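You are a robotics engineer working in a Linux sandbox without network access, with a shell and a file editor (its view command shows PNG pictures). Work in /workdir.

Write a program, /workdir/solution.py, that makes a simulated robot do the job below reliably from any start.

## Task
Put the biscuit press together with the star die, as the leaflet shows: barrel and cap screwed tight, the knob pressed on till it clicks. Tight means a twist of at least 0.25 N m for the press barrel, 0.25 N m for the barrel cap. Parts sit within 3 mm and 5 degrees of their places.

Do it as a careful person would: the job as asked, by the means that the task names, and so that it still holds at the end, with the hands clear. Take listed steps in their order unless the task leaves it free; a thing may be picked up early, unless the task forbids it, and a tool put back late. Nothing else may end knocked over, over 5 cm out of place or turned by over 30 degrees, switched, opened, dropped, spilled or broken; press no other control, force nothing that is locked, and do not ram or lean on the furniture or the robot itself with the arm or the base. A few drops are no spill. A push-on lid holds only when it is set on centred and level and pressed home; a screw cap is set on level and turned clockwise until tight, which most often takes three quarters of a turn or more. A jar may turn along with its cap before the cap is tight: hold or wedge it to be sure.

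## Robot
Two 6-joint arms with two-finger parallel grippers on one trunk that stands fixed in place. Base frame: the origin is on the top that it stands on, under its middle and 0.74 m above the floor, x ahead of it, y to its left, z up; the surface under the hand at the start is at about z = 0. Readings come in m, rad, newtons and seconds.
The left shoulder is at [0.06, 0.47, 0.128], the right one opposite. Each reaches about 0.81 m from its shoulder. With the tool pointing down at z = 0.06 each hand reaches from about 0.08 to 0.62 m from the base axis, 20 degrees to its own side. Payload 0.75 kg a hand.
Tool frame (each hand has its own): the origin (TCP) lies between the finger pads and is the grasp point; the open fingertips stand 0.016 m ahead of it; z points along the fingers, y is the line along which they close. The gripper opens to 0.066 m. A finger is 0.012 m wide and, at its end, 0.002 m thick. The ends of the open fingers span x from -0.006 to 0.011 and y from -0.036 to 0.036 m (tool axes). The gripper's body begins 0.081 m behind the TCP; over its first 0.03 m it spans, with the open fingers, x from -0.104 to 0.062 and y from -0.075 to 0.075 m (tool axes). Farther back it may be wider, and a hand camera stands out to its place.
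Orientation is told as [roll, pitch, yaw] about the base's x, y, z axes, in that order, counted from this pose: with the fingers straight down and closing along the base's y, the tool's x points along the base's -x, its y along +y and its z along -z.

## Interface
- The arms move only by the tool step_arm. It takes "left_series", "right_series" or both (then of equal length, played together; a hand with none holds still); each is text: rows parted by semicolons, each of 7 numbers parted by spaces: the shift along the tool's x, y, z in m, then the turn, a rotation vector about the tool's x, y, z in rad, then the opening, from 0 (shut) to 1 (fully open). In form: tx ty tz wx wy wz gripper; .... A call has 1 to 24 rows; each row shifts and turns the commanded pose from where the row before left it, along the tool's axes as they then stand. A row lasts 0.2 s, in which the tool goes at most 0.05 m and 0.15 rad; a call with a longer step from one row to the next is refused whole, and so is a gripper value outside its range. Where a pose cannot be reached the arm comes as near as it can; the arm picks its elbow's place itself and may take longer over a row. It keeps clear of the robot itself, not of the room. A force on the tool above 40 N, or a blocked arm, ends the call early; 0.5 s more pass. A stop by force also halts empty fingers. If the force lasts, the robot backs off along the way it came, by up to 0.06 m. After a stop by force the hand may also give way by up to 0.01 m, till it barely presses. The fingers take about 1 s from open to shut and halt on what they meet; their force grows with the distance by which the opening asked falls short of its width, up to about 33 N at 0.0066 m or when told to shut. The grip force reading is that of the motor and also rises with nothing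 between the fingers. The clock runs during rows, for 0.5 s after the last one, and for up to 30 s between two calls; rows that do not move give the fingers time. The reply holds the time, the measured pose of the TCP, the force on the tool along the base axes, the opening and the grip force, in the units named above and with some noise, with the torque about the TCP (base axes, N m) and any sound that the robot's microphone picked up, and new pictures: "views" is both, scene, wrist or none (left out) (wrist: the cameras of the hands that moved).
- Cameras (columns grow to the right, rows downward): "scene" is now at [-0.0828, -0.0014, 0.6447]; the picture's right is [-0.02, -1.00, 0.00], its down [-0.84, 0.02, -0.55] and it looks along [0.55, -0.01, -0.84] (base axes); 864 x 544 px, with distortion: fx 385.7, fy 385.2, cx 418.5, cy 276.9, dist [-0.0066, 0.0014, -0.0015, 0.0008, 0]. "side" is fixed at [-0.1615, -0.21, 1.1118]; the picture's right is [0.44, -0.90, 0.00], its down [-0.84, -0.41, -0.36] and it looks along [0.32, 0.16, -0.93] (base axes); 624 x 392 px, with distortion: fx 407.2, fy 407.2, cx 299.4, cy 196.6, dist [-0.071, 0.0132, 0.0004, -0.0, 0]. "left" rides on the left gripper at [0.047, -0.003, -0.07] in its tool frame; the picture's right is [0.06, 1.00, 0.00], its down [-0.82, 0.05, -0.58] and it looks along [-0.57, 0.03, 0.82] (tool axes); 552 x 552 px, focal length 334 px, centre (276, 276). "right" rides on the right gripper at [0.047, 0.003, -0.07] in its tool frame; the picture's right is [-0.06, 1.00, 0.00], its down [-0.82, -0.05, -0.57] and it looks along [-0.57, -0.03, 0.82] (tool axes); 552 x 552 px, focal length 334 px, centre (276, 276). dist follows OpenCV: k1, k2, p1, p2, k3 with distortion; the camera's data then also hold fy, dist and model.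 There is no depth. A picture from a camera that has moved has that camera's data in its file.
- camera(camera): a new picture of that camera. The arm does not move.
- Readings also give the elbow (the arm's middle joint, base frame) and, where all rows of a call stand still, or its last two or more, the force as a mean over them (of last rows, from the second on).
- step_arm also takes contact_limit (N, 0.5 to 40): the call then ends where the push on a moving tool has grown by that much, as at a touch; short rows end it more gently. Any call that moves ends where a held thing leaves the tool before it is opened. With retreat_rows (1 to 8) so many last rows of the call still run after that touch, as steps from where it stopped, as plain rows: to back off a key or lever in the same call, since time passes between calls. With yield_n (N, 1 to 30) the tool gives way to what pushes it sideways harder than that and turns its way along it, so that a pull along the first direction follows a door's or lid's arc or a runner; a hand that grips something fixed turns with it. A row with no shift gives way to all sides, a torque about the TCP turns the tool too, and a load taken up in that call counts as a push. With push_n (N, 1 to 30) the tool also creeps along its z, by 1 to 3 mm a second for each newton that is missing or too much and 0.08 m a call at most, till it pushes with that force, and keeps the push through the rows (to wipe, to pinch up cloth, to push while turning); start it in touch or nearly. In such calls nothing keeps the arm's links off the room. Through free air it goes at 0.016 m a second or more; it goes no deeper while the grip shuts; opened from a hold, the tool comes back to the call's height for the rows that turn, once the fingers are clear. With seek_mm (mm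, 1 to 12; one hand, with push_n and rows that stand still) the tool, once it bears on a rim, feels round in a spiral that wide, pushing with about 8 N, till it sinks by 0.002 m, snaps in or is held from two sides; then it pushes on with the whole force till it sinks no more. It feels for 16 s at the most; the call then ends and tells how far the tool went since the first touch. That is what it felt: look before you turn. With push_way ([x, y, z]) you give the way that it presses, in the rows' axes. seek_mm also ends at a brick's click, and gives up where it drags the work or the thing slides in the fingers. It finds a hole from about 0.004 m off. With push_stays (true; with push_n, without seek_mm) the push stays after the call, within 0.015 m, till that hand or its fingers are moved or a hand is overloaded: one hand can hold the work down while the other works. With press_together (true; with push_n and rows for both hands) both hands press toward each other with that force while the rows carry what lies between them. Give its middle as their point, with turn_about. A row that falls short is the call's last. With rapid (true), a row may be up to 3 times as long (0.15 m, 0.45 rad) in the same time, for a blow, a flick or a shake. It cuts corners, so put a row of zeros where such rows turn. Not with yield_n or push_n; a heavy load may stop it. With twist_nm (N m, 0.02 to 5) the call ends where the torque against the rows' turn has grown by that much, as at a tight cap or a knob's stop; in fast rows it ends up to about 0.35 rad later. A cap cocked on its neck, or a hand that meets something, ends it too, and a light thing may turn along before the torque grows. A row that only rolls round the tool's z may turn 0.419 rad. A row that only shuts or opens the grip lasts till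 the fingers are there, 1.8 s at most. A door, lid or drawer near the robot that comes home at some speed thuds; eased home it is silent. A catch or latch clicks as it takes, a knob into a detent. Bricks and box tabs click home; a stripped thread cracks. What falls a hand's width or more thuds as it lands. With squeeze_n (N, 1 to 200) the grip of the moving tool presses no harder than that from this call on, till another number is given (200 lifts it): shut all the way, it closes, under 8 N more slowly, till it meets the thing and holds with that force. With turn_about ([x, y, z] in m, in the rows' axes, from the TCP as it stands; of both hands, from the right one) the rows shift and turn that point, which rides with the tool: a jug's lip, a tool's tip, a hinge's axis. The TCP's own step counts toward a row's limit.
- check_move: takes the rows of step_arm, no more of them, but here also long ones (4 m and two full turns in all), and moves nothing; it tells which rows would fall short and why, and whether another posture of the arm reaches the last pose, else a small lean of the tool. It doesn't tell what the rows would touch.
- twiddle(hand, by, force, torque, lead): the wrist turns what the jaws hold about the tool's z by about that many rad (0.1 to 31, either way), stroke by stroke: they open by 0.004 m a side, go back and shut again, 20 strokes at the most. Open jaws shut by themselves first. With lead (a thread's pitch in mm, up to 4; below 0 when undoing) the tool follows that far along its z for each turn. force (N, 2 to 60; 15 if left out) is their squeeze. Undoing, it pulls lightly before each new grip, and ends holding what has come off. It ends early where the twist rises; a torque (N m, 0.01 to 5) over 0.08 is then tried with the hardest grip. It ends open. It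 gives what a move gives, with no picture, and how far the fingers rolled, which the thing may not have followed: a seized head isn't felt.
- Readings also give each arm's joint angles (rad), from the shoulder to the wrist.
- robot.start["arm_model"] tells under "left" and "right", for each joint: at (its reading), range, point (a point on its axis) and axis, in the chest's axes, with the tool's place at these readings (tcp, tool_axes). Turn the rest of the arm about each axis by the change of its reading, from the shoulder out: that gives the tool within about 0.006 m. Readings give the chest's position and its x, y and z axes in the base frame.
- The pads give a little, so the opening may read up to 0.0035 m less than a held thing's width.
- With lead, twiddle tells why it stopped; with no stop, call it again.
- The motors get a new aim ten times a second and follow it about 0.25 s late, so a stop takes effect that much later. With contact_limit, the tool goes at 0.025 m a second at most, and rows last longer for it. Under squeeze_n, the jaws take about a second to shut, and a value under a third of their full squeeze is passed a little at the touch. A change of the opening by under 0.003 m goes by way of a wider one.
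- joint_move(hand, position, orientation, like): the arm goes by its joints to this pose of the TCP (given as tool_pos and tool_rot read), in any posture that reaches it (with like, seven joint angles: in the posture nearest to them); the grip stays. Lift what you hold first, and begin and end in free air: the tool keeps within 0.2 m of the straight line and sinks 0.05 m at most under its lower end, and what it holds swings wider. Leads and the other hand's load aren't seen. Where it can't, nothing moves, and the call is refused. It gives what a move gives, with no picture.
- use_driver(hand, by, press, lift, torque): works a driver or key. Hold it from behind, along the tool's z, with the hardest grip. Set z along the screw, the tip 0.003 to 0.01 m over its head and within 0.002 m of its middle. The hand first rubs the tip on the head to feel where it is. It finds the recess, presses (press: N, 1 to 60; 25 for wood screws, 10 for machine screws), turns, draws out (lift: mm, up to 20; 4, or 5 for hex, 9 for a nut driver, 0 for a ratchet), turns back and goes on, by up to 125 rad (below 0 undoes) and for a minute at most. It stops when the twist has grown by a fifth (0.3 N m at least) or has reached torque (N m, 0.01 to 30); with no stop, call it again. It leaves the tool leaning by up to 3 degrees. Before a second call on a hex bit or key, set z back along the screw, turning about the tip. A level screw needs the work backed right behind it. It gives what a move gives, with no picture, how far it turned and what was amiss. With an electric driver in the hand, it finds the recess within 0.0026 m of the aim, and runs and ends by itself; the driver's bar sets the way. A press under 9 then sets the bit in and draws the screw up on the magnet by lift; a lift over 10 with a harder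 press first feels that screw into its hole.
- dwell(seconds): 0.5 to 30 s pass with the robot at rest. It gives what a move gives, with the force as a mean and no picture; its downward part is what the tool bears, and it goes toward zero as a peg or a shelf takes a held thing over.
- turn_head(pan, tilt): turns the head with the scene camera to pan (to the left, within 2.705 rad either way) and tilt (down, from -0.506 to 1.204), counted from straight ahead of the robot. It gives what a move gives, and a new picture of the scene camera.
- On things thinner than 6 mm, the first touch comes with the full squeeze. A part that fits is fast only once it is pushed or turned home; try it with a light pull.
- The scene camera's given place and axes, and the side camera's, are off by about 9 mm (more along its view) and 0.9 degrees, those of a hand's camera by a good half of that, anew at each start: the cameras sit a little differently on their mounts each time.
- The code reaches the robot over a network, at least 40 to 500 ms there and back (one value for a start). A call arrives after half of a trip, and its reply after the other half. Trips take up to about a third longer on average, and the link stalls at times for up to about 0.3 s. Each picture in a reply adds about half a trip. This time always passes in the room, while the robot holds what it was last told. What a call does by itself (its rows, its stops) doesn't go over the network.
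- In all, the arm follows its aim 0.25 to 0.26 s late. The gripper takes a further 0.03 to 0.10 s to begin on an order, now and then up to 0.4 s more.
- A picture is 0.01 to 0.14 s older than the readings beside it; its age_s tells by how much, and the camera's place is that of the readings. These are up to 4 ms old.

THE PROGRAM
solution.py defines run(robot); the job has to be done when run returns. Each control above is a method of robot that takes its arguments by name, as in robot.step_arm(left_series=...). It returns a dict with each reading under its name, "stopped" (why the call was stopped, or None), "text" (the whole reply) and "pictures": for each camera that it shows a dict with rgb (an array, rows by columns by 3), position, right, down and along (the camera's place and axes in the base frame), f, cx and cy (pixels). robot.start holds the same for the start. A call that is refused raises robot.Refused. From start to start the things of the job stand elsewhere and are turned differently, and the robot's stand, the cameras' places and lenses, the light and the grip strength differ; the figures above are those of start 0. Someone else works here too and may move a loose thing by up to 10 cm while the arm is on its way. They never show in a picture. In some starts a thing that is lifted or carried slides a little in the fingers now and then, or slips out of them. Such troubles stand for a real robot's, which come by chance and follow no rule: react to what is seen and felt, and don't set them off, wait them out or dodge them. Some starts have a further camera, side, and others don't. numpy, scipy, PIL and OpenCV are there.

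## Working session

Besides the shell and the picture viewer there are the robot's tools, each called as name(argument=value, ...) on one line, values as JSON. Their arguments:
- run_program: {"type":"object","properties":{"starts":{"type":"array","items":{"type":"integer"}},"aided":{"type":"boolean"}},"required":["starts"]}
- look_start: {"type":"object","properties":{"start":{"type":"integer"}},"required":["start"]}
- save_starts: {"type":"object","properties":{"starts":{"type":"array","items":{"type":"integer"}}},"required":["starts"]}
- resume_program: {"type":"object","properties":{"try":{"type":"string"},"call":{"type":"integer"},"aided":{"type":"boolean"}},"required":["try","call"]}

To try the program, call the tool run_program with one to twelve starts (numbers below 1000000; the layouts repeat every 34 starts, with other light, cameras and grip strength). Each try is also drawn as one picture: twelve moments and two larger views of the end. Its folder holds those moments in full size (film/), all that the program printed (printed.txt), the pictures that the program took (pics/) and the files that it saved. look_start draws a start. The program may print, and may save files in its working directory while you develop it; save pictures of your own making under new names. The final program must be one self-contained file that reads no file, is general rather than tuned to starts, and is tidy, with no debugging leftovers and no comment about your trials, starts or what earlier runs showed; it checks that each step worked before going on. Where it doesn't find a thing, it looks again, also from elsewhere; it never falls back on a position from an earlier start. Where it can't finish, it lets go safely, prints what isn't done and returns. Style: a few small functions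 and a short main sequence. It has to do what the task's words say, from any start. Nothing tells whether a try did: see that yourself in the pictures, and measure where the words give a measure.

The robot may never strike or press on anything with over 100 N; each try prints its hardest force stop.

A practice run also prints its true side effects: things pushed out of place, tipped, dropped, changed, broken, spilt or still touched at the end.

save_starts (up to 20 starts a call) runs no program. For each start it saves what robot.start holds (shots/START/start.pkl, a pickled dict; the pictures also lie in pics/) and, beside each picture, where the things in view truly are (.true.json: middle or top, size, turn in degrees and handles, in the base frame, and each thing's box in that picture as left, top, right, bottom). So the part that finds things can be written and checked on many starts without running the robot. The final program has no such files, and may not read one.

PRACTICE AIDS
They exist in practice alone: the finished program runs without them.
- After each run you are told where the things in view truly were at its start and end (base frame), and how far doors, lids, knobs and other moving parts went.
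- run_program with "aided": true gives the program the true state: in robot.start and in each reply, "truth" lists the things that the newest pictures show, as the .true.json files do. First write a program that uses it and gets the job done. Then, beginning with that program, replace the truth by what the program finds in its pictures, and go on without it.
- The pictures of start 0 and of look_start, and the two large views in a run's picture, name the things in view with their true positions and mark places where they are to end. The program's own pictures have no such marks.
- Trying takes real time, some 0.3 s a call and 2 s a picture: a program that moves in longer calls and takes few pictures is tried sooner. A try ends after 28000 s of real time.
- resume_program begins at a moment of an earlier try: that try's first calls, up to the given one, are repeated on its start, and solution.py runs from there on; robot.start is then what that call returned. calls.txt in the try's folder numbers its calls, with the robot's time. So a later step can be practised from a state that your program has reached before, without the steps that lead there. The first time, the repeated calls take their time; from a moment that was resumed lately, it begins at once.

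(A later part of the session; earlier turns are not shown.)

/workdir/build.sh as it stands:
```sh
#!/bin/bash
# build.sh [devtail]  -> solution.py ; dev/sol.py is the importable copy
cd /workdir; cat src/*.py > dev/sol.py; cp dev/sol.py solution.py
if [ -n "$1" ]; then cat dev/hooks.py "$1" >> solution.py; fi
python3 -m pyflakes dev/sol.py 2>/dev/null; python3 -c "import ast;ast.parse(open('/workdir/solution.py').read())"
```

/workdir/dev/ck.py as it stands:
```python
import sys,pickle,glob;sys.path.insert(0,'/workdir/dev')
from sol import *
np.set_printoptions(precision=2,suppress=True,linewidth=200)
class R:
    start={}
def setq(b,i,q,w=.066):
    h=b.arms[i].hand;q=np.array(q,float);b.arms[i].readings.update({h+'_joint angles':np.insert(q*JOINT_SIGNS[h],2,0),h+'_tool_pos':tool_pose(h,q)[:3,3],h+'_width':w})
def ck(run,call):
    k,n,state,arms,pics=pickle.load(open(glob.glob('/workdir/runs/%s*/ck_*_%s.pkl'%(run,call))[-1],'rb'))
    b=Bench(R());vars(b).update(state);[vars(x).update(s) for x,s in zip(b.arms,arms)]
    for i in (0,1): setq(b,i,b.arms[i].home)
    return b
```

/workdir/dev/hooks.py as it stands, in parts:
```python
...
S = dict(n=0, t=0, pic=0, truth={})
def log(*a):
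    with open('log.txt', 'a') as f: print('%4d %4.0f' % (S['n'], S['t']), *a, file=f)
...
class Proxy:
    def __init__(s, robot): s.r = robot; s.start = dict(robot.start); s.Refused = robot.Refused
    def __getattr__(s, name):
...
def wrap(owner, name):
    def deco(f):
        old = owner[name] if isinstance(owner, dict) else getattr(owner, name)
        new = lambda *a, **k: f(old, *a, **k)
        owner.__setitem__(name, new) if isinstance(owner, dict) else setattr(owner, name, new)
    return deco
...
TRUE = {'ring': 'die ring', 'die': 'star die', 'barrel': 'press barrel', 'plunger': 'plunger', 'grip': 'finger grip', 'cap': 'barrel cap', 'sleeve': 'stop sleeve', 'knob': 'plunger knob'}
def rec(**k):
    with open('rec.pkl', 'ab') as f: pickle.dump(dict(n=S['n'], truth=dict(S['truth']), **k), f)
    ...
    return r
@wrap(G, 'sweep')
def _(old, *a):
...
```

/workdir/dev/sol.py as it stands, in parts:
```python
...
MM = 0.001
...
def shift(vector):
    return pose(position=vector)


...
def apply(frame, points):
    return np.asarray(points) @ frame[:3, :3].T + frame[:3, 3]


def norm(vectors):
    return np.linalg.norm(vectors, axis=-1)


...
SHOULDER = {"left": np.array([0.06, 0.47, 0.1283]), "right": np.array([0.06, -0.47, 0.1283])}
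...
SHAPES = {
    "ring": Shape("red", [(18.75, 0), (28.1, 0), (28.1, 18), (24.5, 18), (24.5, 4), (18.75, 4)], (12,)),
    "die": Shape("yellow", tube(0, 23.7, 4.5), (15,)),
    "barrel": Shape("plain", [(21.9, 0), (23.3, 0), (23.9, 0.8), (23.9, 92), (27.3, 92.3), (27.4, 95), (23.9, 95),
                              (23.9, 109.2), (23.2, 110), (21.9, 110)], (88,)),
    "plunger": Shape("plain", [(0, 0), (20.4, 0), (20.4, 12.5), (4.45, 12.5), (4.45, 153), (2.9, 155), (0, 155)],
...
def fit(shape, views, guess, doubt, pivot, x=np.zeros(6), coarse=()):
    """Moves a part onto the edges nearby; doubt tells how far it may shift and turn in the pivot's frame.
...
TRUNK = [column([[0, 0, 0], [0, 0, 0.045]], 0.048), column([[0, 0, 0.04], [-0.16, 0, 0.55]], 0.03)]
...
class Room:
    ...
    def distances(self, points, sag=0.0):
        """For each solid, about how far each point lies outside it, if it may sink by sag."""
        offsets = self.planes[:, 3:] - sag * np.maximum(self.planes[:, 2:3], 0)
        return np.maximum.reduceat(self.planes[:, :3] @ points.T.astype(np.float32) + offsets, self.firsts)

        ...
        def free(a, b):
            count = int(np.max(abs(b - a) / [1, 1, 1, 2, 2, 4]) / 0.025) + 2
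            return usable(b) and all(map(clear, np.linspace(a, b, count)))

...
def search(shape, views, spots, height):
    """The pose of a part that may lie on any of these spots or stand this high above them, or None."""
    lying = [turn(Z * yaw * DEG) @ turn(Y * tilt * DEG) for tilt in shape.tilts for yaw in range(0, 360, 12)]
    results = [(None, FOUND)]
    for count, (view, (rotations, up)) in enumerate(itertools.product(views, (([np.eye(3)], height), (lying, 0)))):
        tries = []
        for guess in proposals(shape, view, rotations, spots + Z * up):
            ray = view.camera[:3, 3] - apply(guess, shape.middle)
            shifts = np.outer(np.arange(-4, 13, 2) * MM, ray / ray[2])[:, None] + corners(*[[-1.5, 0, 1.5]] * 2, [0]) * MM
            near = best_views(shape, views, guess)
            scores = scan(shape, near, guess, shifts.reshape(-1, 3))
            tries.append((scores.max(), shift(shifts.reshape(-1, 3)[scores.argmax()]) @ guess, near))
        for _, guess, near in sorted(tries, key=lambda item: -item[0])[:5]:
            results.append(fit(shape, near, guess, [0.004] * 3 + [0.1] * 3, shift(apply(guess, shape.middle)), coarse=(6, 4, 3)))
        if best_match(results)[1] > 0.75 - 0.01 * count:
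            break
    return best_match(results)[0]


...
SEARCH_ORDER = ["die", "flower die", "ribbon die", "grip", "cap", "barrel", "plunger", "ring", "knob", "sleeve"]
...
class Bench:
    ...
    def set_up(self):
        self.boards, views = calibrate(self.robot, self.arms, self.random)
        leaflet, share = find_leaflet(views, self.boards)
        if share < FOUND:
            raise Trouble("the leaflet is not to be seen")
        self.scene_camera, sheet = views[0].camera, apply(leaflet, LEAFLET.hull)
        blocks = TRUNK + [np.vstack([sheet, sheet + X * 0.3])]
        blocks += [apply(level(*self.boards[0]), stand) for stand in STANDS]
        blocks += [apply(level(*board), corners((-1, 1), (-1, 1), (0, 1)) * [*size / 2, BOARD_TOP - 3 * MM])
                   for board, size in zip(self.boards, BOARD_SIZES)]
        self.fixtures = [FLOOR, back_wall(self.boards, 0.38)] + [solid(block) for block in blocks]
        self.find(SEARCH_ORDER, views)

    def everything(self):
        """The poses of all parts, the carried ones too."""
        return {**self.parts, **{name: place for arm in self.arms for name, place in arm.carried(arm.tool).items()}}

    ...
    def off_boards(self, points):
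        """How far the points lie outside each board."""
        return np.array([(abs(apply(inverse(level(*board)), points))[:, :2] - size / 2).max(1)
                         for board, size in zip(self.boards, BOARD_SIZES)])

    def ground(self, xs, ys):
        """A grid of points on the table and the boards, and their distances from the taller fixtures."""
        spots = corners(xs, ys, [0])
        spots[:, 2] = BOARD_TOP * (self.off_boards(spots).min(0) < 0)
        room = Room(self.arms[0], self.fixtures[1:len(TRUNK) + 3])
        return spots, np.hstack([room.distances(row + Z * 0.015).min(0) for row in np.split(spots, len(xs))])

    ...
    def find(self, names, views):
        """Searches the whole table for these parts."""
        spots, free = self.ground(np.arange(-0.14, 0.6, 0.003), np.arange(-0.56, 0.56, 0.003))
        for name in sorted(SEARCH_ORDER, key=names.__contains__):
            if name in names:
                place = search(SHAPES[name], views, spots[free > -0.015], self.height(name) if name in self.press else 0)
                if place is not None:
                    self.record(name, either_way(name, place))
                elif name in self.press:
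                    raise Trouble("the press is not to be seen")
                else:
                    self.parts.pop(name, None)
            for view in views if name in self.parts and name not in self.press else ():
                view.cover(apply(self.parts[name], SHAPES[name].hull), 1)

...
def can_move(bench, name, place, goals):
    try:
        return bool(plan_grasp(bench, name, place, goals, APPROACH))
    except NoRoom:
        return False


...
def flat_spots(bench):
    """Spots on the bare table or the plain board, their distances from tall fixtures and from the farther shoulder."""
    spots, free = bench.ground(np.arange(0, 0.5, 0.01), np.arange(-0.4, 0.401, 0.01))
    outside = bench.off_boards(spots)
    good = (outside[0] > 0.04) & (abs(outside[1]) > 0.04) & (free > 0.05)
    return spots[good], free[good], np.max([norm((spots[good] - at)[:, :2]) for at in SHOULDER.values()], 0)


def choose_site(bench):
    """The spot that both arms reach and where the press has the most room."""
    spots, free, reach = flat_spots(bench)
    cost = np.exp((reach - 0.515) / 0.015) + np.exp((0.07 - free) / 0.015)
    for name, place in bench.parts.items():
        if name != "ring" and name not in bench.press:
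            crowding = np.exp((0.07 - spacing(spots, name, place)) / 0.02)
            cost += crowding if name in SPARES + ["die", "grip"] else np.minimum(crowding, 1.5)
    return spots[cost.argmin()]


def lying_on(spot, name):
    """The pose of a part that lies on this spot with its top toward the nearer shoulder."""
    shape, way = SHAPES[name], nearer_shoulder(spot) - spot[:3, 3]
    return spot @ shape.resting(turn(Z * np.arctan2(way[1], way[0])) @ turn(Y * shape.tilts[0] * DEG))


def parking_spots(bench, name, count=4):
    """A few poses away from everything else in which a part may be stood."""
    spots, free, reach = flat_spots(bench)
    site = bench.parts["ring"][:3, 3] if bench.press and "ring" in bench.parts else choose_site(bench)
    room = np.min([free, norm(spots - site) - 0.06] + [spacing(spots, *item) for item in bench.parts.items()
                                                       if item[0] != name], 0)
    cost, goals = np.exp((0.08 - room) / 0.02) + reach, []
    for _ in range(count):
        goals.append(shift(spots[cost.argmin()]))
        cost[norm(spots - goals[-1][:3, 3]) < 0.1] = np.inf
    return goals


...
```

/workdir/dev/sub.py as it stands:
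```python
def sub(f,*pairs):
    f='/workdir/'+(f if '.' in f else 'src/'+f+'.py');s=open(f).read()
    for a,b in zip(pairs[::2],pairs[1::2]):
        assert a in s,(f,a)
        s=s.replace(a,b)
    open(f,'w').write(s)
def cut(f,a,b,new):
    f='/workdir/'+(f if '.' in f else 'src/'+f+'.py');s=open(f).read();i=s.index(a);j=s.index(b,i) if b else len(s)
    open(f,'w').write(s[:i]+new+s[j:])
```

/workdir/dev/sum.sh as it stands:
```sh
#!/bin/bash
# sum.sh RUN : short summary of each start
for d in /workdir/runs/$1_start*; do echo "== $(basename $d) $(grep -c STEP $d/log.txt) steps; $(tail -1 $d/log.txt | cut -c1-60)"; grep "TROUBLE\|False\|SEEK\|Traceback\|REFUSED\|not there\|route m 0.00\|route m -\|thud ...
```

```bash
cd /workdir && export OMP_NUM_THREADS=1 OPENBLAS_NUM_THREADS=1 && cat > /tmp/p.py <<'EOF'
import sys;sys.path.insert(0,'/workdir/dev')
from sub import *
sub('i_plan','''their distances from tall fixtures and from the farther shoulder."""''','''their distances from tall fixtures and from each shoulder."""''',
'''    return spots[good], free[good], np.max([norm((spots[good] - at)[:, :2]) for at in SHOULDER.values()], 0)''',
'''    return spots[good], free[good], np.array([norm((spots[good] - at)[:, :2]) for at in SHOULDER.values()])''',
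'''np.exp((reach - 0.515) / 0.015)''','''np.exp((reach.max(0) - 0.515) / 0.015)''',
'''    cost, goals = np.exp((0.08 - room) / 0.02) + reach, []
''','''    carry, goals = norm(spots - bench.everything()[name][:3, 3]), []
    cost = np.exp((0.08 - room) / 0.02) + ((reach.min(0) - 0.38) / 0.2) ** 2 + carry
''')
EOF
python3 /tmp/p.py && ./build.sh dev/none.py && cat > dev/t13.py <<'EOF'
from ck import *
import sol,time
class RR:
    start={}
    def check_move(s,**a): return {'text':''}
b=ck('046_start81',876)
for a in b.arms:a.robot=RR()
t=time.time()
spots=parking_spots(b,'sleeve',8)
for s in spots:
    p=lying_on(s,'sleeve');print(s[:3,3],can_move(b,'sleeve',p,[s]),can_move(b,'sleeve',b.parts['sleeve'],[p]),can_move(b,'sleeve',b.parts['sleeve'],[s]),time.time()-t)
for s in parking_spots(b,'knob',8): print(s[:3,3],can_move(b,'knob',b.parts['knob'],[s]))
EOF
cd dev && python3 t13.py
```

```text
[0.38 0.28 0.  ] True False False 1.0021381378173828
[0.43 0.37 0.  ] True False False 1.976832389831543
[0.28 0.25 0.  ] True False False 2.968308925628662
[0.23 0.16 0.01] True False False 4.1327433586120605
[0.09 0.16 0.  ] True False False 4.955597877502441
[0.48 0.27 0.  ] True False False 5.823775291442871
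[0.32 0.36 0.  ] True False False 6.768858194351196
[ 0.1  -0.11  0.  ] True False False 7.614772319793701
[0.09 0.15 0.  ] True
[0.36 0.27 0.  ] False
[0.19 0.16 0.01] True
[0.42 0.35 0.  ] False
[0.26 0.25 0.  ] False
[ 0.04 -0.16  0.  ] True
[0.  0.2 0. ] True
[0.32 0.37 0.  ] False
```

```bash
cd /workdir && head -16 runs/046_start81/log.txt | cut -c1-150; grep -h "search sleeve" runs/04[0-6]*/log.txt | head -50 | cut -c1-100 | awk '$1<130' | head -50; ls runs/046_start81/pics | head -40 | tr '\n' ' '
```

```text
   0    0 STEP -1 find the things cpu 0
 109  108 calibrated [12.9 10.7  9. ] [[ 236.7 -283.9    6.7]
 [ 234.2  121.2    6.9]]
 109  108    search die [ 176.4 -284.5   16. ] tilt [-0.3  0.3]
 109  108    search flower die [ 175.9 -209.5   16.2] tilt [-0.9 -0.3]
 109  108    search ribbon die [ 176.9 -360.    14.3] tilt [-2.1 -0.2]
 109  108    search grip [ 286.7 -258.4   15.6] tilt [-0.4  0.3]
 109  108    search cap [239.7 281.7   0. ] tilt [0.2 0.5]
 109  108    search barrel [ 43.4 142.1   0.2] tilt [0. 0.]
 109  108    search plunger [ 100.6 -130.4    1.3] tilt [0.2 0.5]
 109  108    search ring [296.  -69.4   0.1] tilt [-0.2  0.2]
 109  108    search knob [131.3  30.5  10.5] tilt [-17.8 -51.5]
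 109  108    search sleeve [380.8  54.   14.4] tilt [  6.5 -56.9]
 109  108 STEP 0 stand the ring cpu 38
 110  139 checkpoint call 110
 112  139   grasp ring right tilt 0 roll 0 q [ 1.   0.5  1.5 -0.   1.1 -1.3]
 116  119    search sleeve [  23.7 -165.9   -0. ] tilt [-0.3  0.1]
 104  125    search sleeve [  45.9 -225.7    0.4] tilt [-0.1  0.6]
 108  116    search sleeve [ 225.5 -405.6    8.3] tilt [  1.  -57.2]
 106  153    search sleeve [241.3 -11.2   0.5] tilt [-1.  -1.3]
 105  133    search sleeve [ 276.6 -206.5    8.1] tilt [-0.5 -0.5]
 101  114    search sleeve [ 233.5 -348.5   -0.2] tilt [-0.6  0.1]
 102  122    search sleeve [  73.3 -269.4    0.5] tilt [-0.9  0.8]
 104  111    search sleeve [182.2 -95.2   0. ] tilt [-0.   0.1]
 108  116    search sleeve [ 225.5 -429.7    8.9] tilt [ 1.  57.3]
 107  106    search sleeve [ 373.9 -271.6    9.6] tilt [-57.2  -2.9]
 107  107    search sleeve [ 367.9 -331.5   -0.1] tilt [-0.4  0.5]
 102  115    search sleeve [ 286.7 -293.     8.2] tilt [-0.5  0. ]
 107  154    search sleeve [240.3 -10.9   0.2] tilt [-0.3 -0.7]
 102  107    search sleeve [ 517.9 -266.5    0.3] tilt [-0.6  0.2]
 105  133    search sleeve [ 276.7 -206.9    8.2] tilt [-0.4 -0.2]
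 104  111    search sleeve [181.9 -94.8   0.1] tilt [-0.3 -0.1]
 100   97    search sleeve [ 218.7 -301.3    0.3] tilt [-0.1 -0.4]
 107  143    search sleeve [282.3 -28.7   0. ] tilt [-0.9 -0.2]
 112  126    search sleeve [276.8 -95.1  -0.2] tilt [-0.4 -0.4]
 102  116    search sleeve [  85.2 -184.9    0.1] tilt [ 0.1 -0. ]
 101  138    search sleeve [347.1 -68.1  -0.6] tilt [-0.5  0.4]
 108  116    search sleeve [ 226.1 -405.1    8.4] tilt [  1.  -57.2]
 107  106    search sleeve [ 350. -272.    9.] tilt [57.2  2.8]
 107  107    search sleeve [ 368.8 -331.2   -0.1] tilt [-0.4 -0.1]
 110  118    search sleeve [ 222.5 -429.7    9.4] tilt [-0.5 57.3]
 108  115    search sleeve [ 225.9 -429.7    9.8] tilt [-0.6 57.2]
 109  108    search sleeve [ 223.  -429.2    9.3] tilt [ 0.5 57.3]
 103  123    search sleeve [275.3 -52.8   0.4] tilt [-0.5  0.2]
 108  141    search sleeve [ 314.2 -186.3    0.3] tilt [-0.  -0.4]
 104  146    search sleeve [409.8   3.6   0.7] tilt [-0.6  0.4]
 105  126    search sleeve [ 416.8 -295.4   -0.7] tilt [-0.3  0.4]
 105  128    search sleeve [ 309.1 -134.7    0.5] tilt [-0.1  0.4]
 104  101    search sleeve [ 165.7 -274.7   -0.2] tilt [-0.8 -0.1]
 112  120    search sleeve [ 244.8 -439.    -0.1] tilt [-0.3  0.1]
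 109  108    search sleeve [380.8  54.   14.4] tilt [  6.5 -56.9]
000_left.json 000_left.png 000_right.json 000_right.png 000_scene.json 000_scene.png 000_side.json 000_side.png 004_scene.json 004_scene.png 006_left.json 006_left.png 012_left.json 012_left.png 015_left.json 015_left.png 019_left.json 019_left.png 023_left.json 023_left.png 028_left.json 028_left.png 031_left.json 031_left.png 035_left.json 035_left.png 038_left.json 038_left.png 044_left.json 044_left.png 050_left.json 050_left.png 055_left.json 055_left.png 058_left.json 058_left.png 064_right.json 064_right.png 070_right.json 070_right.png 
```

```bash
cd /workdir && export OMP_NUM_THREADS=1 OPENBLAS_NUM_THREADS=1 && cat > /tmp/p.py <<'EOF'
import sys;sys.path.insert(0,'/workdir/dev')
from sub import *
sub('h_bench','''        blocks = TRUNK + [np.vstack([sheet, sheet + X * 0.3])]
''','''        blocks = [np.vstack([sheet, sheet + X * 0.3])] + TRUNK
''','''and their distances from the taller fixtures."""''','''and their distances from the wall, the leaflet and the robot."""''',
'''room.distances(row + Z * 0.015).min(0) for''','''room.distances(row + Z * 0.015) for''',
'''        for name in sorted(SEARCH_ORDER, key=names.__contains__):
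''','''        spots = spots[(free[:2].min(0) > 0.012) & (free.min(0) > -0.015)]
        for name in sorted(SEARCH_ORDER, key=names.__contains__):
''','''spots[free > -0.015], self''','''spots, self''')
sub('i_plan','''    outside = bench.off_boards(spots)
''','''    outside, free = bench.off_boards(spots), free.min(0)
''')
sub('g_survey','''            results.append(fit(shape, near, guess, [0.004] * 3 + [0.1] * 3, shift(apply(guess, shape.middle)), coarse=(6, 4, 3)))
''','''            place, share = fit(shape, near, guess, [0.004] * 3 + [0.1] * 3, shift(apply(guess, shape.middle)), coarse=(6, 4, 3))
            if norm((spots - apply(place, shape.middle))[:, :2]).min() < 3 * MM:
                results.append((place, share))
''')
EOF
python3 /tmp/p.py && ./build.sh dev/none.py && cat dev/t5.py; cat dev/rp.py | head -40
```

```text
from off import *
import sol,resource
class R: start={}
for k in map(int,sys.argv[1:]):
    arms,b,views,T,G=load(k);t0=time.time()
    views=[views[0]]+[v for p in zip(views[1:13],views[13:]) for v in p]
    B=Bench(R());B.arms=arms;sol.calibrate=lambda *a:(b,views);B.set_up()
    print(k,'cpu %.0f'%(time.time()-t0),'rss',resource.getrusage(0).ru_maxrss//1024,end=' ')
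    for n,m in NAMES.items():
        if m not in B.parts: print(m,'NONE',end=' ')
        elif n in T: print('%s %.1f/%d'%(m[:6],norm(apply(B.parts[m],SHAPES[m].middle)-apply(G,T[n]['centre']))*1e3,lean(B.parts[m])/DEG-T[n]['tilt']),end=' ')
    print(flush=True);del views,B
"""replay recorded locate calls"""
import sys, pickle, glob, json, numpy as np, cv2
sys.path.insert(0, '/workdir/dev')
import sol
from sol import *
np.set_printoptions(precision=1, suppress=True, linewidth=200)
TRUE = {'ring': 'die ring', 'die': 'star die', 'barrel': 'press barrel', 'plunger': 'plunger', 'grip': 'finger grip', 'cap': 'barrel cap', 'sleeve': 'stop sleeve', 'knob': 'plunger knob'}
def recs(d):
    out = []
    with open(d + '/rec.pkl', 'rb') as f:
        while True:
            try: out.append(pickle.load(f))
            except EOFError: return out
def picfile(d, n):
    return sorted((f for f in glob.glob('%s/pics/*.png' % d) if '/000_' not in f), key=lambda f: int(f.split('/')[-1].split('_')[0]))[n - 1]
def view(d, n, camera, covered=None, scr=()):
    f = picfile(d, n); j = json.load(open(f[:-4] + '.json'))
    j['rgb'] = cv2.imread(f)[..., ::-1]
    v = View(j); v.camera = camera
    if covered is not None: v.covered = np.unpackbits(covered)[:v.covered.size].reshape(v.covered.shape)
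    v.screens = [(SHAPES[a], p) for a, p in scr]
    return v
def views(d, r):
    return [view(d, *a) for a in zip(r['pics'], r['cameras'], r['covered'], r['screens'])]
def draw(vs, shape, T, T2=None):
    ims = []
    for v in vs:
        im = np.ascontiguousarray(np.clip(v.rgb, 0, 255).astype(np.uint8)[..., ::-1])
        for P, c in ((T, (255, 255, 0)), (T2, (0, 255, 255))):
            if P is not None:
                for u in v.outline(shape, P, 6)[1]: cv2.circle(im, tuple(np.round(np.clip(u, -999, 1999) * 16).astype(int)), 14, c, -1, cv2.LINE_AA, 4)
        ims.append(im)
    return np.hstack(ims)
```

```bash
cd /workdir/dev && export OMP_NUM_THREADS=1 OPENBLAS_NUM_THREADS=1 && (timeout 500 python3 t5.py 0 9 12 13 14 > m1.txt 2>&1 & timeout 500 python3 t5.py 19 25 28 32 > m2.txt 2>&1; wait; cat m1.txt m2.txt); python3 t13.py 2>&1 | tail -3; cat off.py
```

```text
0 cpu 11 rss 346 ring 0.2/0 die 0.6/0 barrel 0.7/0 plunge 0.6/0 grip 0.2/0 cap 0.5/0 sleeve 0.5/0 knob 1.2/0 ribbon 0.7/1 
9 cpu 10 rss 354 ring 0.6/0 die 0.7/0 barrel 0.9/0 plunge 1.3/0 grip 0.4/0 cap 0.5/0 sleeve 0.9/0 knob 1.6/0 flower 0.4/0 ribbon 0.9/2 
12 cpu 10 rss 354 ring 0.5/0 die 0.7/0 barrel 0.5/0 plunge 0.6/0 grip 0.4/0 cap 0.4/0 sleeve 0.5/0 knob 1.4/1 flower 0.7/0 ribbon 0.6/0 
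13 cpu 21 rss 354 ring 0.4/0 die 0.7/1 barrel 0.3/0 plunge 0.6/0 grip 0.0/0 cap 0.8/0 sleeve 0.5/-1 knob 0.4/0 flower 0.7/0 ribbon 1.0/1 
14 cpu 29 rss 359 ring 0.6/0 die 0.6/0 barrel 0.9/0 plunge 0.6/0 grip 0.2/0 cap 0.8/0 sleeve 0.2/0 knob 1.0/1 flower 0.8/0 ribbon 0.8/0 
19 cpu 20 rss 347 ring 0.7/0 die 0.8/0 barrel 0.2/0 plunge 3.1/1 grip 0.3/0 cap 0.5/0 sleeve 0.3/0 knob 0.9/0 flower 0.8/0 ribbon 1.5/1 
25 cpu 25 rss 354 ring 0.7/0 die 1.2/0 barrel 0.9/0 plunge 0.9/0 grip 0.8/0 cap 0.8/0 sleeve 0.7/0 knob 1.3/0 flower 1.1/1 ribbon 1.1/0 
28 cpu 63 rss 354 ring 0.2/0 die 1.0/0 barrel 3.2/6 plunge 0.3/0 grip 0.1/0 cap 0.5/0 sleeve 0.1/0 knob 1.1/0 flower 1.0/0 ribbon 1.3/0 
32 cpu 24 rss 354 ring 0.5/0 die 1.2/0 barrel 0.5/0 plunge 0.8/0 grip 0.5/0 cap 1.0/0 sleeve 0.2/0 knob 1.2/0 flower 1.1/1 ribbon 0.9/1 
[ 0.04 -0.16  0.  ] True
[0.  0.2 0. ] True
[0.32 0.37 0.  ] False
import sys,pickle,glob,os,time;sys.path.insert(0,'/workdir/dev')
from sol import *
np.set_printoptions(precision=2,suppress=True,linewidth=200)
def mk(p): return View({**p,'rgb':cv2.imdecode(p['rgb'],1)})
def load(k,redo=False):
    f=sorted(glob.glob(f'/workdir/runs/*_start{k}/data.pkl'))[-1];D=pickle.load(open(f,'rb'));scene=mk(D['scene']);views=[]
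    arms=[Arm(None,h,{}) for h in('left','right')]
    for vs in D['views']:
        views.append([])
        for p,q,c in vs:
            v=mk(p);v.joints=q;v.covered=np.unpackbits(c).reshape(552,552).astype(np.uint8);views[-1].append(v)
    allv=[scene]+views[0]+views[1];c=f[:-4]+'_cal.pkl'
    if redo or not os.path.exists(c):
        b,m=adjust(arms,scene,views,D['boards0']);pickle.dump((b,[a.errors for a in arms],[v.camera for v in allv]),open(c,'wb'))
    b,e,cams=pickle.load(open(c,'rb'))
    for a,x in zip(arms,e):a.errors=x
    for v,x in zip(allv,cams):v.camera=x
    T=D['truth'];tb=np.array([T[n]['centre'] for n in('die board','barrel board')])[:,:2]
    d=b[1,:2]-b[0,:2];e=tb[1]-tb[0];yaw=np.arctan2(*d[::-1])-np.arctan2(*e[::-1]);G=level(*b[:,:2].mean(0),yaw)@level(*-tb.mean(0),0)
    return arms,b,allv,T,G
def draw(view,items,step=4,s=1):
    im=np.ascontiguousarray(np.clip(view.rgb,0,255).astype(np.uint8)[...,::-1]);im=cv2.resize(im,None,fx=s,fy=s,interpolation=cv2.INTER_CUBIC)
    for it in items:
        px=view.outline(*it,step)[1] if isinstance(it,tuple) else view.project(it)
        for u in px: cv2.circle(im,tuple(np.round((np.clip(u,-999,1999)+.5)*s*16-8).astype(int)),12,(255,0,255),-1,cv2.LINE_AA,4)
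    return im
NAMES={'die ring':'ring','star die':'die','press barrel':'barrel','plunger':'plunger','finger grip':'grip','barrel cap':'cap','stop sleeve':'sleeve','plunger knob':'knob','flower die':'flower die','ribbon die':'ribbon die'}
```

```bash
cd /workdir && cat > /tmp/p.py <<'EOF'
import sys;sys.path.insert(0,'/workdir/dev')
from sub import *
sub('dev/hooks.py',"@wrap(G, 'sweep')","""@wrap(View, '__init__')
def _(old, v, p):
    old(v, p); v.n = S['pic']
@wrap(Bench, 'find')
def _(old, b, names, views):
    rec(kind='find', names=list(names), pics=[v.n for v in views], cameras=[v.camera for v in views], covered=[np.packbits(v.covered) for v in views], state={n: v for n, v in vars(b).items() if n not in ('robot', 'arms')})
    old(b, names, views)
    for n in names:
        t = S['truth'].get(TRUE.get(n))
        if t and n in b.parts and norm(apply(b.parts[n], SHAPES[n].middle) - t['centre']) > .015: log('!!!! FALSE FIND', n, t['centre'])
@wrap(G, 'sweep')""", "s.r = robot; s.start = dict(robot.start);", "s.r = robot; s.start = dict(robot.start); S['truth'].update({t['name']: t for t in s.start.get('truth', [])});")
sub('dev/sum.sh','TROUBLE\\|','TROUBLE\\|FALSE\\|leant\\|')
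EOF
python3 /tmp/p.py && ./build.sh dev/none.py
```

```text
(no output)
```

run_program(starts=[81,55,56,58,60,61,64,67], aided=true)

```text
start 81: the program ran to its end; ended at 1387 s after 1220 calls; force stops 0; side effects: none; picture: runs/047_start81/film.png
truly, at the start (base frame, m): die ring middle [0.299, -0.071, 0.009], turned -85.0 degrees; star die middle [0.178, -0.285, 0.019], turned 90.0 degrees; plunger middle [0.103, -0.13, 0.078], turned -176.0 degrees; finger grip middle [0.288, -0.26, 0.019], turned -90.0 degrees; stop sleeve middle [0.224, -0.418, 0.009], turned 0.0 degrees; press barrel middle [0.047, 0.142, 0.055], turned 60.0 degrees; barrel cap middle [0.245, 0.281, 0.008], turned 89.0 degrees; plunger knob middle [0.13, 0.017, 0.015], turned 152.0 degrees; barrel board middle [0.238, 0.12, 0.004], turned -90.0 degrees; press leaflet middle [0.489, -0.075, 0.133], turned -81.0 degrees; die board middle [0.238, -0.285, 0.008], turned -90.0 degrees; flower die middle [0.178, -0.21, 0.019], turned 90.0 degrees; ribbon die middle [0.178, -0.36, 0.019], turned 90.0 degrees
truly, at the end (base frame, m): die ring middle [0.226, -0.002, 0.009], turned 169.0 degrees; star die middle [0.226, -0.003, 0.006], turned 37.0 degrees; plunger middle [0.225, -0.001, 0.086], turned 142.0 degrees; finger grip middle [0.225, -0.002, 0.107], turned -88.0 degrees; stop sleeve middle [0.226, -0.002, 0.138], turned -8.0 degrees; press barrel middle [0.226, -0.002, 0.064], turned -143.0 degrees; barrel cap middle [0.226, -0.002, 0.118], turned -121.0 degrees; plunger knob middle [0.226, -0.002, 0.167], turned 99.0 degrees; ribbon die middle [0.178, -0.36, 0.019], turned 90.0 degrees; die board middle [0.238, -0.285, 0.008], turned -90.0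 degrees; flower die middle [0.178, -0.21, 0.019], turned 90.0 degrees; yellow t-shirt middle [0.2, -0.793, 0.011]
The press is put together.

start 55: the program ran to its end; ended at 1395 s after 1099 calls; force stops 0; side effects: none; picture: runs/047_start55/film.png
truly, at the start (base frame, m): die ring middle [0.273, -0.094, 0.009], turned -147.0 degrees; star die middle [0.178, -0.285, 0.019], turned 90.0 degrees; plunger middle [0.224, 0.061, 0.086], turned 162.0 degrees; finger grip middle [0.288, -0.26, 0.019], turned -90.0 degrees; stop sleeve middle [0.118, -0.324, 0.012], turned -105.0 degrees; press barrel middle [0.115, -0.06, 0.055], turned 110.0 degrees; barrel cap middle [0.299, 0.001, 0.008], turned -98.0 degrees; plunger knob middle [0.17, 0.247, 0.015], turned -71.0 degrees; barrel board middle [0.238, 0.12, 0.004], turned -90.0 degrees; press leaflet middle [0.501, -0.112, 0.133], turned -93.0 degrees; die board middle [0.238, -0.285, 0.008], turned -90.0 degrees; flower die middle [0.178, -0.21, 0.019], turned 90.0 degrees; ribbon die middle [0.178, -0.36, 0.019], turned 90.0 degrees
truly, at the end (base frame, m): die ring middle [0.137, -0.01, 0.009], turned 166.0 degrees; star die middle [0.137, -0.01, 0.006], turned 29.0 degrees; plunger middle [0.137, -0.009, 0.086], turned 133.0 degrees; finger grip middle [0.137, -0.01, 0.107], turned -89.0 degrees; stop sleeve middle [0.137, -0.009, 0.138], turned 177.0 degrees; press barrel middle [0.137, -0.01, 0.064], turned -168.0 degrees; barrel cap middle [0.137, -0.01, 0.118], turned -115.0 degrees; plunger knob middle [0.137, -0.009, 0.167], turned 154.0 degrees; ribbon die middle [0.178, -0.36, 0.019], turned 90.0 degrees; die board middle [0.238, -0.285, 0.008], turned -90.0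 degrees; flower die middle [0.178, -0.21, 0.019], turned 90.0 degrees; yellow t-shirt middle [0.2, -0.793, 0.011]
The press is put together.

start 56: the program ran to its end; ended at 1491 s after 1272 calls; force stops 0; side effects: none; picture: runs/047_start56/film.png
truly, at the start (base frame, m): die ring middle [0.315, 0.074, 0.009], turned -180.0 degrees; star die middle [0.276, -0.187, 0.019], turned 91.0 degrees; plunger middle [0.161, 0.173, 0.078], turned 89.0 degrees; finger grip middle [0.385, -0.161, 0.019], turned -89.0 degrees; stop sleeve middle [0.339, -0.267, 0.02], turned 37.0 degrees; press barrel middle [0.218, 0.025, 0.055], turned 177.0 degrees; barrel cap middle [0.499, 0.301, 0.008], turned -106.0 degrees; plunger knob middle [0.389, -0.023, 0.015], turned 149.0 degrees; flower die middle [0.275, -0.112, 0.019], turned 91.0 degrees; die board middle [0.336, -0.186, 0.008], turned -89.0 degrees; barrel board middle [0.338, 0.22, 0.004], turned -90.0 degrees; press leaflet middle [0.574, -0.022, 0.133], turned -93.0 degrees; ribbon die middle [0.277, -0.262, 0.019], turned 91.0 degrees
truly, at the end (base frame, m): die ring middle [0.145, -0.025, 0.009], turned 5.0 degrees; star die middle [0.145, -0.025, 0.006], turned -104.0 degrees; plunger middle [0.144, -0.025, 0.086], turned 75.0 degrees; finger grip middle [0.145, -0.025, 0.107], turned -141.0 degrees; stop sleeve middle [0.144, -0.025, 0.138], turned 97.0 degrees; press barrel middle [0.145, -0.025, 0.064], turned 54.0 degrees; barrel cap middle [0.145, -0.025, 0.118], turned 92.0 degrees; plunger knob middle [0.144, -0.025, 0.167], turned 153.0 degrees; ribbon die middle [0.277, -0.262, 0.019], turned 91.0 degrees; yellow t-shirt middle [0.3, -0.693, 0.011]; barrel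 board middle [0.338, 0.22, 0.004], turned -90.0 degrees; die board middle [0.336, -0.186, 0.008], turned -89.0 degrees; red t-shirt middle [0.09, -0.693, 0.011]
Mishap: the cap does not sit where it should.
Mishap: the cap is not where it was expected.
The press is put together.

start 58: the program ran to its end; ended at 1302 s after 1025 calls; force stops 0; side effects: none; picture: runs/047_start58/film.png
truly, at the start (base frame, m): die ring middle [0.217, -0.006, 0.009], turned -132.0 degrees; star die middle [0.228, -0.235, 0.019], turned 90.0 degrees; plunger middle [0.246, 0.307, 0.078], turned 1.0 degrees; finger grip middle [0.338, -0.21, 0.019], turned -90.0 degrees; stop sleeve middle [0.277, -0.078, 0.012], turned 154.0 degrees; press barrel middle [0.26, 0.198, 0.063], turned 152.0 degrees; barrel cap middle [0.363, -0.041, 0.008], turned 48.0 degrees; plunger knob middle [0.297, 0.098, 0.023], turned -100.0 degrees; flower die middle [0.228, -0.16, 0.019], turned 90.0 degrees; press leaflet middle [0.534, 0.06, 0.133], turned -88.0 degrees; die board middle [0.288, -0.235, 0.008], turned -90.0 degrees; barrel board middle [0.288, 0.17, 0.004], turned -90.0 degrees; ribbon die middle [0.228, -0.31, 0.019], turned 90.0 degrees
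truly, at the end (base frame, m): die ring middle [0.159, -0.008, 0.009], turned 109.0 degrees; star die middle [0.159, -0.008, 0.006], turned -61.0 degrees; plunger middle [0.159, -0.009, 0.086], turned -135.0 degrees; finger grip middle [0.159, -0.009, 0.107], turned -90.0 degrees; stop sleeve middle [0.158, -0.009, 0.138], turned -23.0 degrees; press barrel middle [0.159, -0.008, 0.064], turned -153.0 degrees; barrel cap middle [0.159, -0.008, 0.118], turned 121.0 degrees; plunger knob middle [0.159, -0.009, 0.167], turned -40.0 degrees; ribbon die middle [0.228, -0.31, 0.019], turned 90.0 degrees; die board middle [0.288, -0.235, 0.008], turned -90.0 degrees; yellow t-shirt middle [0.25, -0.743, 0.011]; flower die middle [0.228, -0.16, 0.019], turned 90.0 degrees; barrel board middle [0.288, 0.17, 0.004], turned -90.0 degrees
The press is put together.

start 60: the program ran to its end; ended at 1397 s after 1042 calls; force stops 0; side effects: none; picture: runs/047_start60/film.png
truly, at the start (base frame, m): die ring middle [0.216, 0.012, 0.009], turned -152.0 degrees; star die middle [0.128, -0.235, 0.019], turned 90.0 degrees; plunger middle [0.005, 0.091, 0.078], turned 26.0 degrees; finger grip middle [0.238, -0.21, 0.019], turned -90.0 degrees; stop sleeve middle [0.163, -0.061, 0.012], turned 125.0 degrees; press barrel middle [0.111, 0.003, 0.055], turned -113.0 degrees; barrel cap middle [0.195, 0.249, 0.016], turned -155.0 degrees; plunger knob middle [0.195, 0.108, 0.023], turned 77.0 degrees; press leaflet middle [0.442, 0.005, 0.133], turned -90.0 degrees; flower die middle [0.128, -0.16, 0.019], turned 90.0 degrees; barrel board middle [0.178, 0.183, 0.004], turned -89.0 degrees; die board middle [0.188, -0.235, 0.008], turned -90.0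 degrees; ribbon die middle [0.128, -0.31, 0.019], turned 90.0 degrees
truly, at the end (base frame, m): die ring middle [0.232, 0.002, 0.009], turned 48.0 degrees; star die middle [0.232, 0.002, 0.006], turned -74.0 degrees; plunger middle [0.231, 0.003, 0.086], turned 109.0 degrees; finger grip middle [0.232, 0.002, 0.107], turned -98.0 degrees; stop sleeve middle [0.231, 0.002, 0.138], turned -160.0 degrees; press barrel middle [0.232, 0.002, 0.064], turned -142.0 degrees; barrel cap middle [0.232, 0.002, 0.118], turned 90.0 degrees; plunger knob middle [0.231, 0.003, 0.167], turned 92.0 degrees; ribbon die middle [0.128, -0.31, 0.019], turned 90.0 degrees; die board middle [0.188, -0.235, 0.008], turned -90.0 degrees; barrel board middle [0.178, 0.183, 0.004], turned -89.0 degrees; yellow t-shirt middle [0.15, -0.743, 0.011]; flower die middle [0.128, -0.16, 0.019], turned 90.0 degrees
The press is put together.

start 61: the program ran to its end; ended at 1505 s after 1102 calls; force stops 0; side effects: none; picture: runs/047_start61/film.png
truly, at the start (base frame, m): die ring middle [0.177, -0.086, 0.009], turned -71.0 degrees; star die middle [0.23, -0.336, 0.019], turned 89.0 degrees; plunger middle [0.374, 0.211, 0.078], turned -158.0 degrees; finger grip middle [0.341, -0.313, 0.019], turned -91.0 degrees; stop sleeve middle [0.118, -0.24, 0.012], turned 157.0 degrees; press barrel middle [0.278, -0.136, 0.055], turned 78.0 degrees; barrel cap middle [0.268, 0.075, 0.016], turned 32.0 degrees; plunger knob middle [0.257, -0.046, 0.015], turned -129.0 degrees; barrel board middle [0.294, 0.075, 0.004], turned -92.0 degrees; flower die middle [0.232, -0.261, 0.019], turned 89.0 degrees; press leaflet middle [0.539, -0.1, 0.133], turned -87.0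 degrees; die board middle [0.29, -0.337, 0.008], turned -91.0 degrees; ribbon die middle [0.229, -0.411, 0.019], turned 89.0 degrees
truly, at the end (base frame, m): die ring middle [0.145, 0.006, 0.009], turned 45.0 degrees; star die middle [0.146, 0.007, 0.006], turned -48.0 degrees; plunger middle [0.145, 0.006, 0.086], turned 173.0 degrees; finger grip middle [0.145, 0.005, 0.107], turned -89.0 degrees; stop sleeve middle [0.145, 0.006, 0.138], turned 143.0 degrees; press barrel middle [0.145, 0.006, 0.064], turned 23.0 degrees; barrel cap middle [0.145, 0.006, 0.118], turned -120.0 degrees; plunger knob middle [0.145, 0.006, 0.167], turned -159.0 degrees; ribbon die middle [0.229, -0.411, 0.019], turned 89.0 degrees; die board middle [0.29, -0.337, 0.008], turned -91.0 degrees; flower die middle [0.232, -0.261, 0.019], turned 89.0 degrees
The press is put together.

start 64: the program ran to its end; ended at 1656 s after 1078 calls; force stops 0; side effects: none; picture: runs/047_start64/film.png
truly, at the start (base frame, m): die ring middle [0.178, -0.115, 0.009], turned 107.0 degrees; star die middle [0.178, -0.285, 0.019], turned 90.0 degrees; plunger middle [0.184, -0.034, 0.078], turned 138.0 degrees; finger grip middle [0.288, -0.26, 0.019], turned -90.0 degrees; stop sleeve middle [0.088, -0.268, 0.012], turned 104.0 degrees; press barrel middle [0.296, -0.041, 0.055], turned 36.0 degrees; barrel cap middle [0.249, 0.263, 0.008], turned -111.0 degrees; plunger knob middle [0.242, 0.163, 0.023], turned 40.0 degrees; barrel board middle [0.237, 0.101, 0.004], turned -92.0 degrees; press leaflet middle [0.484, -0.112, 0.133], turned -95.0 degrees; flower die middle [0.178, -0.21, 0.019], turned 90.0 degrees; die board middle [0.238, -0.285, 0.008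], turned -90.0 degrees; ribbon die middle [0.178, -0.36, 0.019], turned 90.0 degrees
truly, at the end (base frame, m): die ring middle [0.125, -0.014, 0.009], turned -128.0 degrees; star die middle [0.125, -0.013, 0.006], turned -161.0 degrees; plunger middle [0.125, -0.013, 0.086], turned 128.0 degrees; finger grip middle [0.126, -0.014, 0.107], turned -85.0 degrees; stop sleeve middle [0.125, -0.013, 0.138], turned 112.0 degrees; press barrel middle [0.125, -0.014, 0.064], turned -55.0 degrees; barrel cap middle [0.125, -0.014, 0.118], turned -49.0 degrees; plunger knob middle [0.125, -0.013, 0.167], turned -94.0 degrees; ribbon die middle [0.178, -0.36, 0.019], turned 90.0 degrees; die board middle [0.238, -0.285, 0.008], turned -90.0 degrees; flower die middle [0.178, -0.21, 0.019], turned 90.0 degrees; yellow t-shirt middle [0.2, -0.793, 0.011]
The press is put together.

start 67: the program ran to its end; ended at 1459 s after 1091 calls; force stops 0; side effects: none; picture: runs/047_start67/film.png
truly, at the start (base frame, m): die ring middle [0.372, -0.012, 0.009], turned 177.0 degrees; star die middle [0.232, -0.189, 0.019], turned 91.0 degrees; plunger middle [0.204, -0.009, 0.078], turned -72.0 degrees; finger grip middle [0.341, -0.162, 0.019], turned -89.0 degrees; stop sleeve middle [0.36, 0.077, 0.012], turned -25.0 degrees; press barrel middle [0.19, 0.342, 0.055], turned -67.0 degrees; barrel cap middle [0.09, 0.129, 0.008], turned -42.0 degrees; plunger knob middle [0.461, 0.313, 0.015], turned -58.0 degrees; flower die middle [0.23, -0.114, 0.019], turned 91.0 degrees; die board middle [0.292, -0.188, 0.008], turned -89.0 degrees; press leaflet middle [0.523, -0.036, 0.133], turned -91.0 degrees; ribbon die middle [0.234, -0.264, 0.019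], turned 91.0 degrees; barrel board middle [0.288, 0.22, 0.004], turned -90.0 degrees
truly, at the end (base frame, m): die ring middle [0.153, 0.009, 0.009], turned -81.0 degrees; star die middle [0.153, 0.009, 0.006], turned 120.0 degrees; plunger middle [0.153, 0.008, 0.086], turned 116.0 degrees; finger grip middle [0.152, 0.009, 0.107], turned -125.0 degrees; stop sleeve middle [0.152, 0.008, 0.138], turned 68.0 degrees; press barrel middle [0.153, 0.009, 0.064], turned -121.0 degrees; barrel cap middle [0.153, 0.009, 0.118], turned 27.0 degrees; plunger knob middle [0.153, 0.008, 0.167], turned 166.0 degrees; ribbon die middle [0.234, -0.264, 0.019], turned 91.0 degrees; yellow t-shirt middle [0.25, -0.693, 0.011]; barrel board middle [0.288, 0.22, 0.004], turned -90.0 degrees; die board middle [0.292, -0.188, 0.008], turned -89.0 degrees; red t-shirt middle [0.04, -0.693, 0.011]
The press is put together.
```

```bash
cd /workdir && dev/sum.sh 047 200 12; grep -n "STEP 6" -A52 runs/047_start56/log.txt | cut -c1-170
```

```text
== 047_start55 11 steps; 1099 1395 END cpu 139
== 047_start56 11 steps; 1272 1491 END cpu 181
 878 1052    SITS cap False
 878 1052 !!!! TROUBLE the cap does not sit where it should ['run', 'attempt', 'tighten_cap', 'confirm']
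 947 1128   ** step_arm ['stopped in row 1 (left hand): the held thing left the tool; the commanded pose is now the measured one']
 973 1163 !!!! TROUBLE the cap is not where it was expected ['attempt', 'tighten_cap', 'take_hold', 'sight']
1036 1234    not there: cap 11
== 047_start58 11 steps; 1025 1302 END cpu 143
 854 1105   ** REFUSED joint_move it found no way there; nothing moved {'hand': 'left', 'position': [0.17214653161912966, 0.41140056272547054, 0.5633599842013616], 'orientation': [1.3992359765951656, 
 854 1105 !!!! TROUBLE the left arm refused a move: it found no way there; nothing moved ['attempt', 'tighten_cap', 'travel', 'swing', 'call']
== 047_start60 11 steps; 1042 1397 END cpu 132
== 047_start61 11 steps; 1102 1505 END cpu 143
 690  925    not there: cap 1
 739  988    not there: cap 11
== 047_start64 11 steps; 1078 1656 END cpu 142
 717 1100     SEEK moved [-11.2   2.7  -3.2] F [  2.6 -13.9  12.1]
== 047_start67 11 steps; 1091 1459 END cpu 148
 346  430     SEEK moved [-2.9  1.1 -6. ] F [ 1.5 -5.9  3.1]
 718  960     SEEK moved [-5.6 -3.7 -4.9] F [ 2.3 -1.1  6.5]
== 047_start81 11 steps; 1220 1387 END cpu 161
1115 1277   ** REFUSED joint_move it found no way there; nothing moved {'hand': 'right', 'position': [0.08605262277278945, 0.1266360903681813, 0.2531150076008205], 'orientation': [0.7474075369203108, 
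1115 1277 !!!! TROUBLE the right arm refused a move: it found no way there; nothing moved ['set_down', 'poise', 'come_over', 'travel', 'swing', 'call']
151: 597  702 STEP 6 set the cap on cpu 98
152- 598  704 checkpoint call 598
153- 604  709   grasp cap left tilt 0 roll 0 q [-0.3  0.5  1.5 -0.1  1.1 -0.4]
154- 612  719     sight cap [498.1 303.9   1.1] tilt [ 1. -0.] moved [0.8 0.2 0.7] share 0.79 
155- 628  734     creep left left 0.3 miss [-0.1  0.1 -0.3] calls 11 F [ 3.  -0.8  3.3] q [-0.3  0.5  1.5 -0.1  1.1 -0.4]
156- 629  735     grip left w 54.8 gf 24.0 moved [-0.6  0.1 -1.1] F [-1.5  0.6  5.3]
157- 632  738     measure cap [491.7 307.9  31.6] tilt [ 2.5 -1.2] moved [-0.3  0.1  0.7] share 0.65 0.65 0.64 0.65
158- 638  746     measure cap [ 97.9   1.6 193.2] tilt [ 0.1 -1.1] moved [-0.1  0.1  0.1] share 0.70 0.70 0.72 0.67
159- 641  750     measure cap [156.7 -29.3 192.4] tilt [ 0.3 -0.8] moved [ 0.1 -0.1 -0.2] share 0.70 0.70 0.71 0.71
160- 641  750     sight barrel [157.5  -0.9   6.8] tilt [-0.4 -0.2] moved [ 0.1 -1.4 -2.8] share 0.87 0.67 0.85 0.87
161- 641  750     sight plunger [157.5  -1.5   7. ] tilt [-0.4 -0.4] moved [ 0.  -1.1  0.1] share 0.90 
162- 647  760     measure cap [157.2  -2.  179.1] tilt [-0.  -0.6] moved [-0.1 -0.1 -0. ] share 0.72 0.72 0.71 0.71
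163- 656  768     creep left left 0.4 miss [ 0.6  0.2 -0.4] calls 9 F [ 1.3 -4.9  3.9] q [-1.4  0.5  1.1 -0.1  1.5  0.4]
164- 656  768     ERR cap [-0.7 -1.  -0.3] tool [-1.2 -0.5  0.3] abs [-1.8  0.9 -1.9] [-1.1  2.  -1.5]
165- 666  776     creep left left 1.4 miss [ 0.3  0.4 -1.4] calls 10 F [  1.2 -10.   11.8] q [-1.3  0.5  1.2 -0.1  1.4  0.4]
166- 667  777     ease 11.8 -> -3.9 dz 0.0
167- 668  778     grip left w 66.2 gf 0.1 moved [0.5 0.9 0.3] F [-1.8 10.3 -2.9]
168- 678  787     sight cap [155.9   0.9 113.6] tilt [ 0. -0.] moved [-1.3  2.1 -0.2] share 0.79 
169- 678  787     sight cap [155.9   1.  113.7] tilt [ 0.1 -0.3] moved [ 0.   0.1 -0.1] share 0.80 
170- 678  787    SITS cap True
171- 678  787 STEP 7 screw the cap tight cpu 113
172- 679  789 checkpoint call 679
173- 684  794   worker right [0. 0. 0.] [-0.1 -1.  -0.1]
174- 691  804     beside barrel [158.2   2.3   7.2] tilt [-0.4 -0.1] moved [2.3 1.4 0.4] share 0.93 
175- 705  816     creep left left -0.6 miss [0.2 0.6 0.1] calls 14 F [-1.9  7.   3.3] q [-1.1  0.4  2.3  0.6 -1.1 -0.3]
176- 706  817     grip left w 46.4 gf 24.0 moved [ 0.6 -1.1 -0.7] F [-2.8  4.2  3.6]
177- 715  827     sight cap [157.8   2.9 115.4] tilt [ 0.1 -0.3] moved [1.9 1.9 1.7] share 0.83 
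178- 732  842     creep right left -0.7 miss [-0.3 -0.3  0.7] calls 12 F [0.7 2.1 3.8] q [ 1.4  0.4  1.3 -0.   1.4 -2.7]
179- 733  844     grip right w 54.6 gf 24.0 moved [ 0.2 -0.6 -1.4] F [-0.5 -2.9  4.9]
180- 734  844     ease 4.9 -> 0.5 dz 0.0
181- 735  846      j5 -2.41 Mz 0.10 other -0.05 F [-1.1 -8.  -1.6] [157.2   1.2 133.8] w 54.6
182- 736  851      j5 -1.03 Mz 0.09 other -0.07 F [1.4 6.1 6.9] [156.9   2.3 133.3] w 54.6
183- 737  856      j5 0.36 Mz 0.04 other 0.00 F [-0.6 -2.4 -0.1] [157.7   2.1 132.8] w 54.6
184- 738  862      j5 1.74 Mz 0.09 other -0.01 F [ 0.  -3.3  2.5] [158.3   1.3 132.3] w 54.6
185- 739  865      j5 2.52 Mz 0.08 other 0.04 F [-0.7 -7.1 -2.4] [157.8   0.9 132. ] w 54.6
186- 740  866     grip right w 66.0 gf 0.0 moved [-0.4  0.2  0.2] F [-0.1 -3.3 -0.6]
187- 752  879     sight cap [157.4   2.3 114.3] tilt [ 0.1 -0.3] moved [-0.4 -0.6 -1.1] share 0.77 0.77 0.77 0.78
188- 769  896     creep right left -0.8 miss [ 0.1 -0.1  0.8] calls 12 F [0.2 2.6 3.6] q [ 1.4  0.4  1.3 -0.   1.4 -2.7]
189- 770  897     grip right w 55.2 gf 24.4 moved [ 0.3 -0.1 -0.2] F [ 0.5 -0.9  6.5]
190- 771  898     ease 6.5 -> -1.0 dz 0.0
191- 772  900      j5 -2.40 Mz 0.06 other 0.01 F [ 0.4 -1.1  0.6] [156.4   1.1 133.6] w 55.2
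192- 773  905      j5 -1.02 Mz 0.05 other 0.02 F [2.5 4.2 5.1] [156.    1.9 133.3] w 55.2
193- 774  910      j5 0.36 Mz 0.07 other 0.01 F [ 0.5 -5.5 -3.8] [156.7   1.7 133. ] w 55.2
194- 775  915      j5 1.74 Mz 0.04 other -0.09 F [1.4 0.4 3.1] [157.    1.2 132.3] w 55.2
195- 776  918      j5 2.52 Mz 0.03 other -0.04 F [ 1.2 -1.7  0.7] [156.8   0.7 132. ] w 55.2
196- 777  919     grip right w 66.0 gf 0.1 moved [-0.2  0.  -0.1] F [0.6 1.8 2. ]
197- 789  933     sight cap [157.    2.3 112.9] tilt [ 0.1 -0.3] moved [-0.4  0.  -1.4] share 0.74 0.74 0.77 0.77
198- 806  949     creep right left -0.2 miss [-0.5 -0.1  0.2] calls 12 F [0.2 3.  4. ] q [ 1.4  0.4  1.3 -0.   1.4 -2.7]
199- 807  951     grip right w 54.9 gf 24.1 moved [ 0.4 -0.1 -0.2] F [1.  1.2 8.8]
200- 808  952     ease 8.8 -> -4.7 dz 0.1
201- 809  953      j5 -2.40 Mz 0.06 other -0.08 F [0.9 2.2 3.8] [156.8   1.  133. ] w 54.9
202- 810  958      j5 -1.02 Mz 0.08 other -0.06 F [-1.3 -3.7 -4.2] [156.8   1.9 132.4] w 54.9
203- 811  964      j5 0.36 Mz 0.02 other -0.01 F [1.2 6.7 5.5] [157.2   1.6 132.2] w 54.9
```

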